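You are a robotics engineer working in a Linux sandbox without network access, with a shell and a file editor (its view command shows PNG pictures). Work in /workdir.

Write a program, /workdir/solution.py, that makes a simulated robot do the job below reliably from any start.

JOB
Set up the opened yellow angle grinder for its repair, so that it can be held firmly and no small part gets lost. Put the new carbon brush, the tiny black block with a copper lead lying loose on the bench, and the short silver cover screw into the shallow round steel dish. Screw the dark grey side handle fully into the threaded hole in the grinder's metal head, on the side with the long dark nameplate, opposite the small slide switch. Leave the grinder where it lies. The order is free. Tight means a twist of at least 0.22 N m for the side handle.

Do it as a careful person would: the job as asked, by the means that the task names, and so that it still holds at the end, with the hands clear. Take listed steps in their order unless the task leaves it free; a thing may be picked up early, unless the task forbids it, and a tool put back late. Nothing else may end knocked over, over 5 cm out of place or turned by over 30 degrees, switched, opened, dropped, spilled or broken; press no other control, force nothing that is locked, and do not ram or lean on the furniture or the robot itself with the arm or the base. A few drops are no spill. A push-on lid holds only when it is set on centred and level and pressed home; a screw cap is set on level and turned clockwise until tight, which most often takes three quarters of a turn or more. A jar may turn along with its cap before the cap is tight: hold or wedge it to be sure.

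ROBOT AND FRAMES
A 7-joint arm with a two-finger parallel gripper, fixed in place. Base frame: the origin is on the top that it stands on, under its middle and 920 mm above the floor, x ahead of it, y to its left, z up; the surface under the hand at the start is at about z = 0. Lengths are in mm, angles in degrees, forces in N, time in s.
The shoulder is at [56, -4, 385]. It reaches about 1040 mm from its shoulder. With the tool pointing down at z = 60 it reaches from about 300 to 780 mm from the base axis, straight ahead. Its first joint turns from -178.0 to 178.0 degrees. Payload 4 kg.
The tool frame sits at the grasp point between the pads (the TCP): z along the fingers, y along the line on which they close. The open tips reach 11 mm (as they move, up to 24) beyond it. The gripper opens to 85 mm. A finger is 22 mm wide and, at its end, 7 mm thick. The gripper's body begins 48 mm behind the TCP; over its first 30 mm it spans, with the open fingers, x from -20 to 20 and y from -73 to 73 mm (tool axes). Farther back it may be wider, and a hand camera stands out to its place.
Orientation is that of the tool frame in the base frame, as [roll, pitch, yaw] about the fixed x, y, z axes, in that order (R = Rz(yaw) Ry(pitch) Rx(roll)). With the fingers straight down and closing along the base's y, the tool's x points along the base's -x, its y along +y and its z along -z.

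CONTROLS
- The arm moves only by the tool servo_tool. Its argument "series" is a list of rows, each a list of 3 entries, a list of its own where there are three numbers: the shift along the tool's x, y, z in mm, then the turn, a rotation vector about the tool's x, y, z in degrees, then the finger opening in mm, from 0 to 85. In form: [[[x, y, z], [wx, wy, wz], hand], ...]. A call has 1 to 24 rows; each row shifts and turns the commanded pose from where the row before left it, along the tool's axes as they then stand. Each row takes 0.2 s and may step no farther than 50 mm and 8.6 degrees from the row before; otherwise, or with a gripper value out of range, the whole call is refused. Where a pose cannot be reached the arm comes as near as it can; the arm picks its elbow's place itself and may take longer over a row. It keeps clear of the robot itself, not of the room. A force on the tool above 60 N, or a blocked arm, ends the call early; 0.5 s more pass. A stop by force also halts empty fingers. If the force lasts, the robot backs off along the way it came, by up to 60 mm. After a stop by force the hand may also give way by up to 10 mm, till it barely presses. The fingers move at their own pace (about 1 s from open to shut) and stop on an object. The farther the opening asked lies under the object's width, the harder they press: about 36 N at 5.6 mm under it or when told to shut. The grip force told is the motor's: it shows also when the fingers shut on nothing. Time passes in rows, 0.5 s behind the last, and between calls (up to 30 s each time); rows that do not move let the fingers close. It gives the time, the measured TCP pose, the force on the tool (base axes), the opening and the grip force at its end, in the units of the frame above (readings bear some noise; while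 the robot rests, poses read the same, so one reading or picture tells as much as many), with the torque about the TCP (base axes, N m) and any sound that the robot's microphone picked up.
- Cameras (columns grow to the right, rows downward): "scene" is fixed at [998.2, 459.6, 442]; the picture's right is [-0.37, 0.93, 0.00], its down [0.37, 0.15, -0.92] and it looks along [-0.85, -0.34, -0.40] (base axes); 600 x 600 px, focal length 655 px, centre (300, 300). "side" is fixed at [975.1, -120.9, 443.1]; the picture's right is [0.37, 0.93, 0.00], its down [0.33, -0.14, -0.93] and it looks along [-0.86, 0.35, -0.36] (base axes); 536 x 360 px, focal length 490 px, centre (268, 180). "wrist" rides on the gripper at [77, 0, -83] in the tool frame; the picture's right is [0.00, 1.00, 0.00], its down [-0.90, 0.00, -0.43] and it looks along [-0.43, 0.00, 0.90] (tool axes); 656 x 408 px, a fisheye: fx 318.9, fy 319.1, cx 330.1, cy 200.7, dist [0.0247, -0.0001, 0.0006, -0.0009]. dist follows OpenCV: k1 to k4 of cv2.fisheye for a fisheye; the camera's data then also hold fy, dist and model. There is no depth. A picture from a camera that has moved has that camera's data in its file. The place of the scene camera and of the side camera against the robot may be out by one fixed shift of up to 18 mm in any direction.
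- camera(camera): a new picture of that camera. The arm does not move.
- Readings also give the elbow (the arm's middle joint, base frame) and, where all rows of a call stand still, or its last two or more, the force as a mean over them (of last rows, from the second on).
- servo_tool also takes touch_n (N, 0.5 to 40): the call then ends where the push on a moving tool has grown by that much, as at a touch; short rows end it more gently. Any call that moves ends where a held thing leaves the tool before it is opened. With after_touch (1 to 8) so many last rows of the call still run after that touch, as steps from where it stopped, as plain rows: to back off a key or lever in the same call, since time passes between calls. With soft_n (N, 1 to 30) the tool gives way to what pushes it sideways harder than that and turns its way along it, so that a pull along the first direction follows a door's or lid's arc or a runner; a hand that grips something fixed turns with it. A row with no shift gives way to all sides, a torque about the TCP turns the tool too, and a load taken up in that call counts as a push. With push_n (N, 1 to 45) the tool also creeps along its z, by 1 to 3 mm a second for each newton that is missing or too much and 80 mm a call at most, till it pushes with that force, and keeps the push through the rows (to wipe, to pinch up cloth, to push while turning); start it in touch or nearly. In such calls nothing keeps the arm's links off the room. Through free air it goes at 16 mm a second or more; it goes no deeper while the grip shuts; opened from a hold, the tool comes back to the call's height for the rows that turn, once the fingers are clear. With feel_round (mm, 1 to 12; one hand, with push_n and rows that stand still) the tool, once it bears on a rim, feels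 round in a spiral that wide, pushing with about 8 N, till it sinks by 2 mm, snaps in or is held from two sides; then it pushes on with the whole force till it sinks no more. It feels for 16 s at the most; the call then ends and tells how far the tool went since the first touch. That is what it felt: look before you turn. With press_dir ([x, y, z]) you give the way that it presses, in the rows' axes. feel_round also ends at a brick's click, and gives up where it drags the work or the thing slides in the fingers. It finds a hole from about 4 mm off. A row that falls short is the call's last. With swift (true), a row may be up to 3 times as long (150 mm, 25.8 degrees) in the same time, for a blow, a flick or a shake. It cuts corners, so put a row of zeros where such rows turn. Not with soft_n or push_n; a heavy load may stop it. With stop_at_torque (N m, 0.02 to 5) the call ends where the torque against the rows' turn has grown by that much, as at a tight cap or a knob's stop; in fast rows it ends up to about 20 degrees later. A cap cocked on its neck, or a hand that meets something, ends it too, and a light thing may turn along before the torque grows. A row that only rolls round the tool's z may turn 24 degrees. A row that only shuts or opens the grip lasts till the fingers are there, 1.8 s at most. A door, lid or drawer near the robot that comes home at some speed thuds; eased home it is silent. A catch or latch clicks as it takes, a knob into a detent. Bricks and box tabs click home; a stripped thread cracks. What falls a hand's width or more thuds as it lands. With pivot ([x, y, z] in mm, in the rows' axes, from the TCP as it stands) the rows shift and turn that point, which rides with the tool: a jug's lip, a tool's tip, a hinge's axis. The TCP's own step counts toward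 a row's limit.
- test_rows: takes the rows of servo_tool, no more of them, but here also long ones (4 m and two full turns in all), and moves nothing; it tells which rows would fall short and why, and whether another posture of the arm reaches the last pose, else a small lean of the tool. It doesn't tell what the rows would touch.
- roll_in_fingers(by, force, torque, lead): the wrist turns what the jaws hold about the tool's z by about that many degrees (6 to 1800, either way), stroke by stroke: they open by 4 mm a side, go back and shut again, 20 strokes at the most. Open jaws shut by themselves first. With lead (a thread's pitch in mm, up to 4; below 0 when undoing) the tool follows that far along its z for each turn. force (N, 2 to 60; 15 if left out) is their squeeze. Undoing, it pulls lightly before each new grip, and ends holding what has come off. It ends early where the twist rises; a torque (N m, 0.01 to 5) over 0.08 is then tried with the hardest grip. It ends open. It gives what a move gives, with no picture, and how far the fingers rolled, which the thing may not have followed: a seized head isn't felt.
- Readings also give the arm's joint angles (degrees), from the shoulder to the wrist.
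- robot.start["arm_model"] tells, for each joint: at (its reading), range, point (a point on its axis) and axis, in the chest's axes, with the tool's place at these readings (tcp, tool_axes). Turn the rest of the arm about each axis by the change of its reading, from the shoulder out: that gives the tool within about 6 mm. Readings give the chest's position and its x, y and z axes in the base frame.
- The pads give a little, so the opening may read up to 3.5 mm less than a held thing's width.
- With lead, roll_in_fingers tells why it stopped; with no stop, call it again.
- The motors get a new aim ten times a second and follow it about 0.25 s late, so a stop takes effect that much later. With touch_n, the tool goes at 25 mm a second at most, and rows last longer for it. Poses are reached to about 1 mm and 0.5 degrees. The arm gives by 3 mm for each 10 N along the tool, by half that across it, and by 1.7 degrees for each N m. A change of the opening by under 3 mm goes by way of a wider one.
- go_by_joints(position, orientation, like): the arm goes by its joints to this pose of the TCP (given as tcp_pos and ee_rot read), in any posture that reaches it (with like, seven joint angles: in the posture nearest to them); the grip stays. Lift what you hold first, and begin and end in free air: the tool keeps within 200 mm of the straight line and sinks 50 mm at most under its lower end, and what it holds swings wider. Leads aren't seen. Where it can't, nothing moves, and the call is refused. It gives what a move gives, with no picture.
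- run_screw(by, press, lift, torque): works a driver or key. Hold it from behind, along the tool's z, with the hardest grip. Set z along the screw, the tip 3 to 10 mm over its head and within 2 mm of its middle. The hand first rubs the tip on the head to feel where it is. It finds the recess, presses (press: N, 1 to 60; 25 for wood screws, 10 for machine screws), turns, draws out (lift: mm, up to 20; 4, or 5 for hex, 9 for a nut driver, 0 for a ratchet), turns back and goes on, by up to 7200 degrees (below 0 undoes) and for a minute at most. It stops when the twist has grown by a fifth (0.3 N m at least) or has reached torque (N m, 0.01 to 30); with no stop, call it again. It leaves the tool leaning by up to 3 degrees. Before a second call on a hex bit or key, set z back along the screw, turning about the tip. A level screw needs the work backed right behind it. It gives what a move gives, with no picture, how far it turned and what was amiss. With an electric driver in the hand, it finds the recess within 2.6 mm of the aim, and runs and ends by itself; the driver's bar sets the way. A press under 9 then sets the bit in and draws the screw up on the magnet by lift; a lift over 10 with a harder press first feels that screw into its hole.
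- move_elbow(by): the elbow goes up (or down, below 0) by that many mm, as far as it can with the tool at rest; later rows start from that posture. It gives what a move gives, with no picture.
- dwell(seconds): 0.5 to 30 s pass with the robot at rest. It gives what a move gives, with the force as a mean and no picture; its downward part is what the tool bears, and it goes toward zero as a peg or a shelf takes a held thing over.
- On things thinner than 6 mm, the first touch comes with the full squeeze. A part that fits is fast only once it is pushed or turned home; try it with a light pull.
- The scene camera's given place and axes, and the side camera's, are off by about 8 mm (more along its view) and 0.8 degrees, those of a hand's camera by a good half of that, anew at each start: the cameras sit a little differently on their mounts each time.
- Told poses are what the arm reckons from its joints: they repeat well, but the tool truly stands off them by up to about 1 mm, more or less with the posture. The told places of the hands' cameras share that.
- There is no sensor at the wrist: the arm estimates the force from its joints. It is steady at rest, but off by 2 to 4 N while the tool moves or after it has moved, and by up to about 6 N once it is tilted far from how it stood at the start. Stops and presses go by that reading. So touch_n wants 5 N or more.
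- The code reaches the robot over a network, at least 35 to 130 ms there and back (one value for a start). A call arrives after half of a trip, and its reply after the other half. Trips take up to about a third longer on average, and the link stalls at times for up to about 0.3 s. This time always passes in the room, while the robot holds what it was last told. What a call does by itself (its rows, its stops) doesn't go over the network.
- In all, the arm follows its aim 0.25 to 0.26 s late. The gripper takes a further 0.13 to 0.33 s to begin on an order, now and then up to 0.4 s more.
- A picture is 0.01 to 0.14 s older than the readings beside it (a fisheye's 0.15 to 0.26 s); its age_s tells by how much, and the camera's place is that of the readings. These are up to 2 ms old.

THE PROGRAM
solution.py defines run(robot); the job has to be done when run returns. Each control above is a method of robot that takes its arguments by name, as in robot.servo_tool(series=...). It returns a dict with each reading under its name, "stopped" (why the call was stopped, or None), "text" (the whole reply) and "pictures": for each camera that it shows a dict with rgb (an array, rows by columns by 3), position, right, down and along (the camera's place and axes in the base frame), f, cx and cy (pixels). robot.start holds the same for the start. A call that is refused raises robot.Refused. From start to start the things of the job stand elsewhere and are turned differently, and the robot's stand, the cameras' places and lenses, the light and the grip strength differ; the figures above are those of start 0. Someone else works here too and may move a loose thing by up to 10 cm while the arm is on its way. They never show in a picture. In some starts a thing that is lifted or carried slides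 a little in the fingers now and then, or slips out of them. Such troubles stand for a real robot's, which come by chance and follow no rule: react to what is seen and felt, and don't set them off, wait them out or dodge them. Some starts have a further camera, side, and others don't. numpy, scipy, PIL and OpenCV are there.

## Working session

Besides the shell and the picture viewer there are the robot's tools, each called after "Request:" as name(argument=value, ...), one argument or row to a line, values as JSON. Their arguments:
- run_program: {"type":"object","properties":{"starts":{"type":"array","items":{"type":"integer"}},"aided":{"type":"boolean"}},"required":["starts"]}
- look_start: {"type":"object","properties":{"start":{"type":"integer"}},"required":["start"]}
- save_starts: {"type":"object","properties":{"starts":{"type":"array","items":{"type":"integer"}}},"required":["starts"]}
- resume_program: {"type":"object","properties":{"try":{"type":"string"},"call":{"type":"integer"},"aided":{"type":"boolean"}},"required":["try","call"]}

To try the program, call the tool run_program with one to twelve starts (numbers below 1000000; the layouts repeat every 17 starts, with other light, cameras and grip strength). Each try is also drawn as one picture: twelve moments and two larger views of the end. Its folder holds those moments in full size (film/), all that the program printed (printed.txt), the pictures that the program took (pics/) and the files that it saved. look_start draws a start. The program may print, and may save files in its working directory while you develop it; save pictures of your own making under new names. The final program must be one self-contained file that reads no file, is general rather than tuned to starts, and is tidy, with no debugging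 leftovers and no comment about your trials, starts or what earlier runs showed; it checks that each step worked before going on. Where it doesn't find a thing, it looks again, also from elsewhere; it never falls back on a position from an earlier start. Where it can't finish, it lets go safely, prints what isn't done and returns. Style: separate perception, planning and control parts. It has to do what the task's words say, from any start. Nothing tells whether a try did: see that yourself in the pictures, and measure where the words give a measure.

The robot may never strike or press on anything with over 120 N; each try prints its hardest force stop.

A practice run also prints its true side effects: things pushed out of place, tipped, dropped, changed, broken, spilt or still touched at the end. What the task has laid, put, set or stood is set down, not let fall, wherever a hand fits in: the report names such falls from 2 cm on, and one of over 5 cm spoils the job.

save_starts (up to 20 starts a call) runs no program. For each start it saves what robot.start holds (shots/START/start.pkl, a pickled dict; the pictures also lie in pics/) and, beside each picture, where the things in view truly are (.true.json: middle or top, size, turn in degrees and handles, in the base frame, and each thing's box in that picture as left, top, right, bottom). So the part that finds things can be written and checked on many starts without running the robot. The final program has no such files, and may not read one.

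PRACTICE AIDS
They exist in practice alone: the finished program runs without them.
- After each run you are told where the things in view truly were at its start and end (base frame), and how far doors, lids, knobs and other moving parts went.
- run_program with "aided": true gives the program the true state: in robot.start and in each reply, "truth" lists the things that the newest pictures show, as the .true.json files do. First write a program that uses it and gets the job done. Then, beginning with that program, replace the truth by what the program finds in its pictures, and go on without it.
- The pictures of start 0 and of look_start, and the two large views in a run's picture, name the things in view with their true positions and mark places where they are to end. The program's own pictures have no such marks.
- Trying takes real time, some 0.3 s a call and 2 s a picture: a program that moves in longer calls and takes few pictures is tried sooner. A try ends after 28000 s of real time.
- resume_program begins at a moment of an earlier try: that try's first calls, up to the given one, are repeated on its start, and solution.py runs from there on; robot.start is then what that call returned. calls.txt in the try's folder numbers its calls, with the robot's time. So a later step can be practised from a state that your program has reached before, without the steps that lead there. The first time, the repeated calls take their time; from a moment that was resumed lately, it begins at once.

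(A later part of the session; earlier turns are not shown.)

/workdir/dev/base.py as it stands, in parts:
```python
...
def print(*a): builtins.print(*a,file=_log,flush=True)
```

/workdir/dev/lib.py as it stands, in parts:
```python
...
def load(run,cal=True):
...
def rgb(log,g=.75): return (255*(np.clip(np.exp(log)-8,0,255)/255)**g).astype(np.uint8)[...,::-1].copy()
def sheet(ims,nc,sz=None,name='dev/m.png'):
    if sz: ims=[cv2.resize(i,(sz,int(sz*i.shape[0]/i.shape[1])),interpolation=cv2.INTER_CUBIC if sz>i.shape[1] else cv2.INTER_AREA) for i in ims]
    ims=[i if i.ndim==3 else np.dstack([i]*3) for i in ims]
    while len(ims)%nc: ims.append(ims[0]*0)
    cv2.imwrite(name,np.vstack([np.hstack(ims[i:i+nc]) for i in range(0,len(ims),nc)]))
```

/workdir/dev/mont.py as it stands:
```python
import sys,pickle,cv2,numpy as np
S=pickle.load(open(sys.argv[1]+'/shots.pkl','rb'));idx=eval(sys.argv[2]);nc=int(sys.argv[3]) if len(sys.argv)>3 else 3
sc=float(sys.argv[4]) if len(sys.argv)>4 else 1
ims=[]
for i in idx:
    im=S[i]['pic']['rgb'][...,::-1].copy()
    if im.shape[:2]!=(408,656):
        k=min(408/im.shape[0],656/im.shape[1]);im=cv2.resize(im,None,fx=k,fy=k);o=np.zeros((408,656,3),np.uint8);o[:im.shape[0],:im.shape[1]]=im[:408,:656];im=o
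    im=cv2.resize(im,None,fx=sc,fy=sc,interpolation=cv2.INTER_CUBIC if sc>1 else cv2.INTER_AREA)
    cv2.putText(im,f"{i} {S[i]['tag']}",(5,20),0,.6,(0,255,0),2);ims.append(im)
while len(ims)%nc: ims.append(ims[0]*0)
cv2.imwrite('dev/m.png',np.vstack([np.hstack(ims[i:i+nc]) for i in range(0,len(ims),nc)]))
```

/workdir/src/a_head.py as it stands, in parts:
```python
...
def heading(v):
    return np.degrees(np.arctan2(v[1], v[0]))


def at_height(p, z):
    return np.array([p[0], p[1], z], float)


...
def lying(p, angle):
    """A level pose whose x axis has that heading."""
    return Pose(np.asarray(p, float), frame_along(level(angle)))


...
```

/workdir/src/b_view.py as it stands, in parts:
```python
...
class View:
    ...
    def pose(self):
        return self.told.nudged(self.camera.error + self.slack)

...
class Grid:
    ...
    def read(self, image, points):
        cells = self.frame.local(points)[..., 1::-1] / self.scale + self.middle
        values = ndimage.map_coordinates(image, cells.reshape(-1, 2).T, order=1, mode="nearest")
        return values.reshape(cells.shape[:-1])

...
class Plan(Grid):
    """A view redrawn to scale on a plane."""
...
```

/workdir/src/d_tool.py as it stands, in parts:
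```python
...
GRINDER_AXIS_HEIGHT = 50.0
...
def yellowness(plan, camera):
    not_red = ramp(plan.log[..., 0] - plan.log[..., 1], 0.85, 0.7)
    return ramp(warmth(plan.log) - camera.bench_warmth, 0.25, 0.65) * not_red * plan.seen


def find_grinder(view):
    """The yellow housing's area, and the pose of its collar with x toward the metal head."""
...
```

```bash
cd /workdir && rm -f dev/m.png && python3 dev/mont.py runs/016_start25 "[0,1,2,3,4,5,6,7,8,9,10,11]" 3 0.8; cat runs/016_start25/calls.txt | tail -12 | cut -c1-200; cat src/d_tool.py
```

```text
17 39.0 s servo_tool
18 39.1 s camera
19 44.2 s servo_tool
20 44.3 s camera
21 55.0 s servo_tool
22 55.0 s camera
23 57.2 s servo_tool
24 57.2 s camera
25 59.6 s servo_tool
26 59.7 s camera
27 60.5 s servo_tool
28 61.7 s servo_tool


# --------------------------------------------- perception: grinder and handle

GRINDER_AXIS_HEIGHT = 50.0
HOLE_FROM_COLLAR = np.array([35.3, 34.5, 8.0])
BORE_RADIUS = 3.7
HANDLE_PROFILE = np.array([(-58, 19.2), (-56.2, 21.5), (-49.6, 21), (-40.7, 14.3), (-4.4, 16.8),
                           (29.4, 13.9), (36.7, 21.1), (44, 21)])
HANDLE_SQUARENESS = 2.8
HANDLE_RADIUS = 21.0
STUD_TIP, STUD_LENGTH = 59.0, 14.0


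def yellowness(plan, camera):
    not_red = ramp(plan.log[..., 0] - plan.log[..., 1], 0.85, 0.7)
    return ramp(warmth(plan.log) - camera.bench_warmth, 0.25, 0.65) * not_red * plan.seen


def find_grinder(view):
    """The yellow housing's area, and the pose of its collar with x toward the metal head."""
    plan = Plan(view, lying(at_height(view.pose.p, GRINDER_AXIS_HEIGHT), 0), 450, 1.5)
    yellow = cv2.morphologyEx(np.uint8(yellowness(plan, view.camera) > 0.7),
                              cv2.MORPH_CLOSE, plan.disc(7))
    labels, count = ndimage.label(cv2.morphologyEx(yellow, cv2.MORPH_OPEN, plan.disc(7)))
    best = 0, None
    for label in range(1, count + 1):
        points = plan.point(np.argwhere(labels == label)[:, ::-1])
        middle, area = points.mean(0), len(points) * plan.scale ** 2
        axis = long_axis(points)
        along = (points - middle) @ axis
        if 140 < np.ptp(along) < 270 and 40 < area / np.ptp(along) < 100 and area > best[0]:
            if (along < along.min() + 35).sum() > (along > along.max() - 35).sum():
                axis, along = -axis, -along
            best = area, lying(middle + axis * along.max(), heading(axis))
    return best


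def refine_grinder(view, collar):
    """Centre the pose between the housing's two edges in a view from straight above."""
    plan = Plan(view, collar, 125, 0.5)
    yellow = yellowness(plan, view.camera)
    along, inward = np.arange(-105, -6.0), np.arange(46, 18, -0.25)

    def extent(side):
        lines = np.stack(np.broadcast_arrays(along[:, None], side * inward, 0), -1)
        return np.maximum.accumulate(plan.read(yellow, collar.point(lines)), 1).sum(1) * 0.25

    left, right = extent(1), extent(-1)
    whole = (left > 6) & (right > 6)
    if whole.sum() < 50:
        return None
    middles = ((left - right) / 2)[whole]
    (slope, offset), _ = robust_step(lambda line: np.polyval(line, along[whole]) - middles,
                                     np.array([0.1, 10]), 0.3)
    spine = collar.point(np.outer(np.arange(-15, 15, 0.25), [1, 0, 0]) + [0, offset, 0])
    front = plan.read(yellow, spine).sum() * 0.25 - 15
    return collar.moved([front, offset, 0], [0, 0, np.degrees(slope)])


def switch_side(view, collar):
    """1 if the blue-grey slide switch stands out on the housing's left, else -1."""
    def blueness(side):
        return -np.percentile(warmth(Plan(view, collar.moved([-72, 36 * side, 0]), 20, 1).log), 5)

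    return max((1, -1), key=blueness)


def nameplate_length(view, collar, side):
    """The length of the dark patch on that flank of the housing."""
    flank = collar.moved([-75, 28 * side, -10], [0, -9, 0]).moved(rotation=[90, 0, 0])
    plan = Plan(view, flank, 45, 1)
    dark = np.uint8((yellowness(plan, view.camera) < 0.5) & plan.seen)
    return (dark[plan.middle - 12:plan.middle + 13].sum(0) > 8).sum() * plan.scale


def bore_contrast(view, centres, outward):
    """How much darker than its ring a bore at each of these places is, left and right."""
    sideways = unit(np.cross(outward, view.pose.p - centres.mean(0)))
    upward = np.cross(outward, sideways)
    contrasts = []
    for side in (-1, 1):
        angles = np.radians(np.linspace(-45, 45, 9))[:, None]
        spokes = side * np.cos(angles) * sideways + np.sin(angles) * upward
        (inner, _), (outer, seen) = (
            view.sample(view.project(centres[:, None] + spokes * (BORE_RADIUS + step)))
            for step in (-0.55, 0.55))
        contrasts.append((np.tanh((outer - inner).mean(-1) / 0.6) * seen).mean(1))
    return np.sqrt(np.prod(np.maximum(contrasts, 1e-4), 0))


def find_hole(views, guess, reach):
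    """The hole's mouth (x pointing in) within that reach of the guess, and its contrast."""
    hole = guess
    for span, step in (np.array(reach, float), 0.5), (np.minimum(reach, 0.8), 0.1):
        centres = hole.point(list(product(*(np.arange(-s, s + 0.01, step) for s in span))))
        scores = np.prod([bore_contrast(view, centres, -hole.axis) for view in views], 0)
        hole = Pose(centres[scores.argmax()], hole.R)
    return hole, scores.max() ** (1 / len(views))


def find_handle(view, near=None):
    """How well the view shows the handle on the bench, and its pose with x toward the stud."""
    if near is None:
        frame = lying(at_height(view.pose.p, HANDLE_RADIUS), 0)
        plan, angles = Plan(view, frame, 1.2 * view.pose.p[2], 2), COMPASS
    else:
        plan, angles = Plan(view, near, 90, 0.75), np.arange(-12, 12.1, 1.5)
    tint = plan.blur(warmth(plan.log), 1) - view.camera.bench_warmth
    shade = plan.grey - np.median(plan.grey)
    grey = ramp(tint, -0.06, -0.17) * ramp(tint, -0.5, -0.38) * ramp(shade, 0.75, 0.5)
    grey = np.float32(np.where(plan.seen, grey, 0.4))
    glint = np.float32(ramp(plan.detail(plan.log[..., 2], 1, 7), 0.1, 0.5) * plan.seen)
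    cells = Grid(lying(0 * UP, 0), 78, plan.scale).points
    best = -1, None
    for angle in angles:
        x, y, _ = np.moveaxis(lying(0 * UP, angle).local(cells), -1, 0)
        body = np.uint8(np.abs(y) < np.interp(x, *HANDLE_PROFILE.T, left=0, right=0))
        border = cv2.dilate(body, plan.disc(12)) - body
        stud = (np.abs(y) < 2.5) & (x > STUD_TIP - STUD_LENGTH) & (x < STUD_TIP)
        shape = cv2.filter2D(grey, -1, body / body.sum() - border / border.sum())
        score = shape * (0.7 + 0.3 * cv2.filter2D(glint, -1, stud / stud.sum()))
        _, top, _, cell = cv2.minMaxLoc(score)
        if top > best[0]:
            best = top, lying(plan.point(cell), heading(plan.frame.axis) + angle)
    return best


def handle_outline(view, pose):
    """The held handle's outline beside the pads: points in its frame, and outward in the view."""
    xs = np.union1d(HANDLE_PROFILE[:, 0], np.arange(*HANDLE_PROFILE[[0, -1], 0], 1.5))
    ring = np.array([level(angle)[::-1] for angle in range(0, 360, 3)])
    ring /= np.linalg.norm(ring, HANDLE_SQUARENESS, axis=1, keepdims=True)
    skin = np.array([ring * np.interp(x, *HANDLE_PROFILE.T) + [x, 0, 0] for x in xs])
    pixels = view.project(pose.point(skin))
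    cells = np.int32(4 * (pixels - pixels.min((0, 1)))) + 16
    shape = np.zeros(cells.max((0, 1))[::-1] + 16, np.float32)
    for pair in zip(cells, cells[1:]):
        cv2.fillConvexPoly(shape, cv2.convexHull(np.vstack(pair)), 1)
    on_rim = cv2.erode(shape, np.ones((3, 3)))[cells[..., 1], cells[..., 0]] == 0
    on_rim &= np.abs(view.tool.local(pose.point(skin))[..., 0] + 3) > 23
    spaced = np.unique(cells[on_rim] // 10, axis=0, return_index=True)[1]
    cols, rows = cells[on_rim][spaced].T
    soft = cv2.GaussianBlur(shape, (0, 0), 3)
    outward = np.column_stack([soft[rows, cols - 1] - soft[rows, cols + 1],
                               soft[rows - 1, cols] - soft[rows + 1, cols]])
    return skin[on_rim][spaced], unit(outward)


def place_held_handle(view, guess):
    """Where the handle's dark outline fits best, as it can slide and tip between the pads."""
    shifts = np.array(list(product(range(-15, 16), [0], range(-14, 15, 2)))) @ guess.R.T
    best = -np.inf, guess
    for pitch in range(-24, 25, 2):
        pose = guess.moved(rotation=[0, pitch, 0])
        points, outward = handle_outline(view, pose)
        pixels = view.project(pose.point(points) + shifts[:, None])
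        inner, outer = (view.sample(pixels + step * outward)[0][..., 0] for step in (-2.5, 2.5))
        scores = np.tanh((outer - inner) / 0.6).mean(1)
        if scores.max() > best[0]:
            best = scores.max(), pose.shifted(shifts[scores.argmax()])
    return best[1]


def fit_held_handle(view, guess):
    """The held handle's pose, and the share of its front half's outline that fits."""
    pose, spread = place_held_handle(view, guess), np.array([5, 1.5, 5, 3, 5, 1])
    for reach in (6, 4, 3, 2):
        points, outward = handle_outline(view, pose)
        steps = np.arange(-reach - 2, reach + 2.01, 0.1)
        lines = view.project(pose.point(points))[:, None] + steps[:, None] * outward[:, None]
        light = np.exp(1.5 * view.sample(lines)[0][..., 0])
        rise = ndimage.gaussian_filter1d(light, 8, order=1)[:, 20:-20]
        edges = lines[np.arange(len(lines)), 20 + rise.argmax(1)]
        clear = rise.max(1) > 0.012 * light[:, :20].mean(1)

        def misfit(change):
            gaps = view.project(pose.nudged(change).point(points)) - edges
            return np.append((gaps * outward).sum(1)[clear], change / spread)

        fit = least_squares(misfit, np.zeros(6), loss="cauchy", f_scale=reach / 6)
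        pose = pose.nudged(fit.x)
    front = points[:, 0] > 0
    return pose, (np.abs(fit.fun[:-6])[front[clear]] < 1).sum() / front.sum()


def advance_seen(before, after, hole):
    """How much nearer to the grinder's head the hand has come between two views."""
    frame = before.told.inverse() @ hole.moved([12, 0, 15])
    first, second = (Plan(view, view.told @ frame, 22, 0.25) for view in (before, after))
    a, b = (plan.detail(plan.grey, 0.3, 3) * plan.seen for plan in (first, second))
    slack = 48
    scores = cv2.matchTemplate(b, a[12:-12, slack:-slack], cv2.TM_CCOEFF_NORMED)
    return (slack - cv2.minMaxLoc(scores)[3][0]) * first.scale
```

View /workdir/dev/m.png

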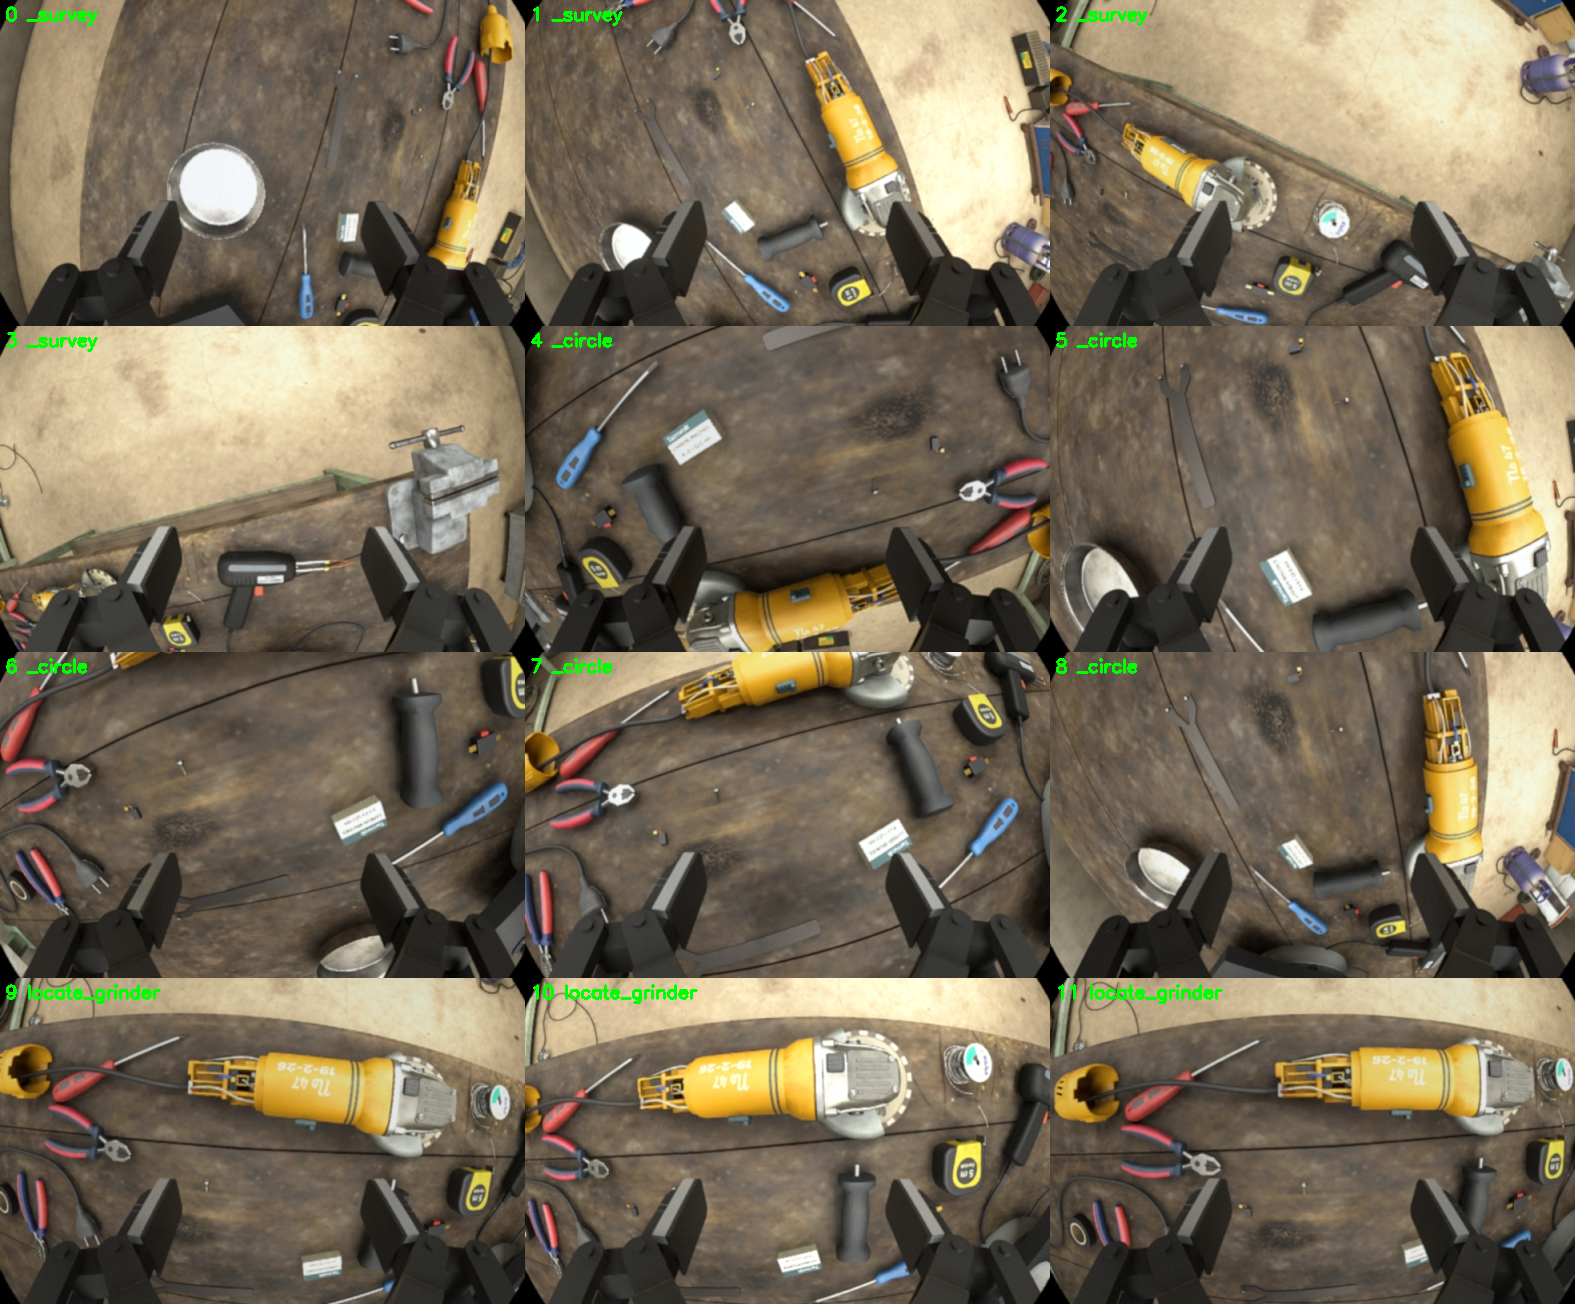

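```bash
cd /workdir && cat dev/lib.py && cat dev/debug.py && cat src/b_view.py | head -170
```

```text
import glob,pickle,sys,time,os
import numpy as np
np.set_printoptions(precision=2,suppress=True,linewidth=200)
def DEBUG(*a):
    if VERB[0] and a: print('   ',*[round(float(x),3) if isinstance(x,(float,np.floating)) else x for x in a])
VERB=[True]
for f in sorted(glob.glob('/workdir/src/*.py')): exec(compile(open(f).read(),f,'exec'))
def load(run,cal=True):
    S=pickle.load(open(run+'/shots.pkl','rb'))
    S=[s for s in S if 'dist' in s['pic']]
    ms=[Pose(s['p'],s['R']).inverse()@told_pose(s['pic']) for s in S]
    cam=HandCamera(Pose(np.mean([m.p for m in ms],0),Rotation.from_matrix([m.R for m in ms]).mean().as_matrix()))
    for s in S:
        s['v']=View(s['pic'],cam,s['width']);s['T']={t['name']:t for t in s['truth'] or []}
    if cal:
        if os.path.exists(run+'/cal.npy'): cam.error=np.load(run+'/cal.npy')
        elif 'cal' in S[-1]: cam.error=S[-1]['cal']
        else:
            calibrate(cam,[s['v'] for s in S if s['tag']=='calib'],np.array([400,270,0.]));np.save(run+'/cal.npy',cam.error)
    cam.bench_warmth=S[-1].get('warm') or np.median(np.concatenate([warmth(s['v'].log)[s['v'].clear>0][::7] for s in S[:4]]))
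    return S,cam
def rgb(log,g=.75): return (255*(np.clip(np.exp(log)-8,0,255)/255)**g).astype(np.uint8)[...,::-1].copy()
def sheet(ims,nc,sz=None,name='dev/m.png'):
    if sz: ims=[cv2.resize(i,(sz,int(sz*i.shape[0]/i.shape[1])),interpolation=cv2.INTER_CUBIC if sz>i.shape[1] else cv2.INTER_AREA) for i in ims]
    ims=[i if i.ndim==3 else np.dstack([i]*3) for i in ims]
    while len(ims)%nc: ims.append(ims[0]*0)
    cv2.imwrite(name,np.vstack([np.hstack(ims[i:i+nc]) for i in range(0,len(ims),nc)]))


import pickle, sys, traceback
np.set_printoptions(precision=2, suppress=True, linewidth=200)
class _Debug:
    def __init__(s): s.f=open('log.txt','w');s.shots=[];s.n=0;s.t=0;s.T={};s.truth=None;s.q=None;s.arm=None
    def __call__(s,*a):
        if a: print(f'[{s.n} {s.t:.0f}s #{len(s.shots)-1}]',*[round(float(x),2) if isinstance(x,(float,np.floating)) else x for x in a],file=s.f,flush=True)
    def look(s,arm): arm.look()
    def shot(s,arm,pic):
        f=sys._getframe(1)
        while f.f_code.co_name in('look','look_from','<listcomp>','_tour'): f=f.f_back
        s.arm=arm
        s.shots.append(dict(tag=f.f_code.co_name,p=arm.pose.p,R=arm.pose.R,pic=pic,truth=s.truth,width=arm.width,q=s.q,cal=arm.camera.error.copy(),warm=arm.camera.bench_warmth))
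    def see(s,r):
        s.grip=r.get('grasp_force',getattr(s,'grip',0));s.t=r.get('time_s',s.t);s.q=r.get('joint angles',s.q);s.truth=r.get('truth',s.truth)
        for t in r.get('truth') or []:
            if 'yaw' in t:
                o=s.T.get(t['name'])
                if o is None: s.T[t['name']]=t
                elif np.linalg.norm(np.subtract(o['centre'],t['centre']))>2.5 and t['name'] in ('new carbon brush','cover screw','side handle','angle grinder','steel parts dish') and (s.arm is None or s.arm.opening>0 or apart(t['centre'],s.arm.pose.p)>30 and t['centre'][2]<45):
                    s('TRUTH',t['name'],t['centre'],t['yaw'],t['tilt']);s.T[t['name']]=t
DEBUG=_Debug()
class _Proxy:
    def __init__(s,r): s.r=r;s.start=r.start;s.Refused=r.Refused;DEBUG.see(r.start)
    def __getattr__(s,name):
        def call(**k):
            DEBUG.n+=1;r=getattr(s.r,name)(**k);DEBUG.see(r)
            ex=[l for l in r['text'].split('\n') if l.split(':')[0] not in ('time_s','tcp_pos','ee_rot','force','wrist_torque','width','grasp_force','joint angles','elbow',"joints allow a turn about the tool's z of",'chest position','chest axes','mean force') and 'as much as was asked' not in l and 'every row' not in l]
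            if ex and name!='camera': DEBUG('>>',name,[e[:160] for e in ex],r.get('tcp_pos'),r.get('width'))
            return r
        return call
_run=run
def run(robot):
    try: _run(_Proxy(robot))
    except Exception: DEBUG(traceback.format_exc());raise
    finally: DEBUG('END');pickle.dump(DEBUG.shots,open('shots.pkl','wb'))
# ------------------------------------------------------- perception: cameras


class HandCamera:
    """The fisheye on the gripper: its told mount, the error of that, and its colour cast."""

    def __init__(self, told_mount):
        self.told_mount = told_mount
        self.error = np.zeros(6)
        self.bench_warmth = None

    @property
    def mount(self):
        return self.told_mount.nudged(self.error)


def told_pose(picture):
    axes = np.column_stack([picture[name] for name in ("right", "down", "along")])
    return Pose(np.array(picture["position"], float), Rotation.from_matrix(axes).as_matrix())


class View:
    """A picture of the hand camera, with the geometry that belongs to it."""

    def __init__(self, picture, camera, opening):
        self.camera = camera
        self.told = told_pose(picture)
        self.slack = np.zeros(6)
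        self.log = np.log(np.asarray(picture["rgb"], np.float32) + 8)
        self.focal = np.array([picture["f"], picture.get("fy", picture["f"])])
        self.centre = np.array([picture["cx"], picture["cy"]]) - 0.5
        self.angles = np.linspace(0, 1.6, 400)
        self.radii = self.angles * np.polyval([*picture["dist"][::-1], 1], self.angles ** 2)
        self.clear = self._unobstructed(opening)

    @property
    def pose(self):
        return self.told.nudged(self.camera.error + self.slack)

    @property
    def tool(self):
        return self.told @ self.camera.told_mount.inverse()

    def project(self, points):
        q = self.pose.local(points)
        off_axis = np.hypot(q[..., 0], q[..., 1]) + 1e-9
        radius = np.interp(np.arctan2(off_axis, q[..., 2]), self.angles, self.radii)
        return q[..., :2] * (radius / off_axis)[..., None] * self.focal + self.centre

    def on_level(self, pixels, z):
        """Where the pixels' rays meet the horizontal plane at that height."""
        q = (pixels - self.centre) / self.focal
        radius = np.hypot(q[..., :1], q[..., 1:]) + 1e-9
        angle = np.interp(radius, self.radii, self.angles)
        pose = self.pose
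        rays = np.concatenate([q * np.sin(angle) / radius, np.cos(angle)], -1) @ pose.R.T
        return pose.p + rays * (z - pose.p[2]) / rays[..., 2:]

    def sample(self, pixels):
        """Log colours at a 2-D array of pixels, and which of them show the room."""
        pixels = np.ascontiguousarray(pixels, np.float32)
        colours = cv2.remap(self.log, pixels, None, cv2.INTER_CUBIC,
                            borderMode=cv2.BORDER_REPLICATE)
        return colours, cv2.remap(self.clear, pixels, None, cv2.INTER_NEAREST) > 0

    def _unobstructed(self, opening):
        rows, cols = self.log.shape[:2]
        clear = np.zeros((rows, cols), np.uint8)
        cv2.circle(clear, tuple(map(int, self.centre)), int(1.08 * self.focal[0]), 1, -1)
        clear[[0, 1, -2, -1]] = clear[:, [0, 1, -2, -1]] = 0
        pad, tip = opening / 2 - 5, 30 - 13 * (opening / 85) ** 2
        for side in (-1, 1):
            finger = (-16, 16), (side * pad, side * (pad + 24)), (-30, tip)
            links = (-24, 24), (side * (pad - 12), side * (pad + 46)), (-80, tip - 44)
            for box in finger, links:
                pixels = self.project(self.tool.point(list(product(*box))))
                cv2.fillConvexPoly(clear, cv2.convexHull(pixels.astype(np.int32)), 0)
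        clear[-22:] = 0
        return clear


class Grid:
    """Square cells on a plane; columns run along the frame's x, rows along its y."""

    def __init__(self, frame, half, scale):
        self.frame, self.scale = frame, scale
        self.middle = int(half / scale)

    @property
    def points(self):
        return self.point(np.indices((2 * self.middle + 1,) * 2)[::-1].transpose(1, 2, 0))

    def point(self, cells):
        flat = (np.asarray(cells, float) - self.middle) * self.scale
        return self.frame.p + flat @ self.frame.R[:, :2].T

    def read(self, image, points):
        cells = self.frame.local(points)[..., 1::-1] / self.scale + self.middle
        values = ndimage.map_coordinates(image, cells.reshape(-1, 2).T, order=1, mode="nearest")
        return values.reshape(cells.shape[:-1])

    def blur(self, image, width):
        return cv2.GaussianBlur(np.float32(image), (0, 0), width / self.scale)

    def detail(self, image, fine, coarse):
        return self.blur(image, fine) - self.blur(image, coarse)

    def disc(self, radius):
        return cv2.getStructuringElement(cv2.MORPH_ELLIPSE, (2 * round(radius / self.scale) + 1,) * 2)

    def peaks(self, image, spacing, least):
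        """The image's local maxima above that value, highest first."""
        tops = ndimage.maximum_filter(image, 2 * round(spacing / self.scale) + 1)
        rows, cols = np.nonzero((image == tops) & (image > least))
        order = np.argsort(-image[rows, cols])
        return self.point(np.column_stack([cols, rows])[order])


class Plan(Grid):
    """A view redrawn to scale on a plane."""

    def __init__(self, view, frame, half, scale):
        super().__init__(frame, half, scale)
        self.log, self.seen = view.sample(view.project(self.points))
        self.grey = self.log.mean(-1)


def peak_offset(before, peak, after):
    """Where the parabola through three samples has its top."""
    return 0.5 * (before - after) / np.minimum(before - 2 * peak + after, -1e-9)


def match_grain(first, second, reach):
    """Pairs of points at which two plans show the same piece of bench."""
    size, slack = 32, int(reach / first.scale)
    a, b = (np.clip(plan.detail(plan.grey, plan.scale, 5 * plan.scale), -0.1, 0.1)
            for plan in (first, second))
    corners = range(slack, len(a) - size - slack, 24)
    pairs = []
    for row, col in product(corners, corners):
        patch = np.s_[row:row + size, col:col + size]
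        if not (first.seen[patch].all() and second.seen[patch].all()):
            continue
        if np.ptp(first.log[patch], axis=(0, 1)).max() > 1.3:
            continue
        area = b[row - slack:row + size + slack, col - slack:col + size + slack]
        score = cv2.matchTemplate(area, a[patch], cv2.TM_CCOEFF_NORMED)
        _, best, _, (x, y) = cv2.minMaxLoc(score)
        if best > 0.6 and 0 < x < 2 * slack and 0 < y < 2 * slack:
            cell = np.array([col, row]) + (size - 1) / 2
            shift = [x - slack + peak_offset(*score[y, x - 1:x + 2]),
                     y - slack + peak_offset(*score[y - 1:y + 2, x])]
            pairs.append([first.point(cell), second.point(cell + shift)])
    return np.array(pairs).reshape(-1, 2, 3)


def barest_spot(views, spots):
    """The spot with the most bare bench round it: there, neighbouring views match."""
    plans = [Plan(view, lying(np.mean(spots, 0), 0), 480, 1.6) for view in views]
    bare = np.concatenate([match_grain(a, b, 16)[:, 0] for a, b in zip(plans, plans[1:])])
    DEBUG("bare", len(bare), [int(np.exp(-(apart(bare.T, spot) / 170) ** 2).sum()) for spot in spots])
    return max(spots, key=lambda spot: np.exp(-(apart(bare.T, spot) / 170) ** 2).sum())


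def robust_step(misfit, spread, noise):
    """The unknowns that best cancel a nearly linear misfit, outliers aside, and what is left."""
    start = misfit(0 * spread)
    slopes = np.column_stack([(misfit(0.1 * step) - start) / 0.1 for step in np.diag(spread)])
    left = start
    for scale in noise * np.geomspace(30, 1, 14):
```

```bash
cd /workdir && cat > dev/t_grind.py <<'EOF'
exec(open('dev/lib.py').read())
ims=[]
for run,idx in (('runs/016_start25',[1,5,9,10,11]),('runs/016_start31',[1,9,10])):
    S,cam=load(run)
    print(run,cam.bench_warmth)
    for i in idx:
        v=S[i]['v']
        plan = Plan(v, lying(at_height(v.pose.p, GRINDER_AXIS_HEIGHT), 0), 450, 1.5)
        y=yellowness(plan,cam)
        a,g=find_grinder(v)
        print(i,a,g and (g.p,heading(g.axis)))
        ims+= [rgb(plan.log),np.uint8(255*y)]
sheet(ims,4,400)
EOF
rm -f dev/m.png; python3 dev/t_grind.py
```

```text
runs/016_start25 0.25850153
1 9177.75 (array([469.34,  27.59,  50.  ]), np.float64(-136.0871455441272))
5 9751.5 (array([458.56,  38.75,  50.  ]), np.float64(-137.71739352867883))
9 0 None
10 0 None
11 8496.0 (array([748.14, 295.7 ,  50.  ]), np.float64(-136.931731534793))
runs/016_start31 0.27344227
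1 0 None
9 0 None
10 8550.0 (array([782.35, 329.99,  50.  ]), np.float64(-136.80873208139695))
```

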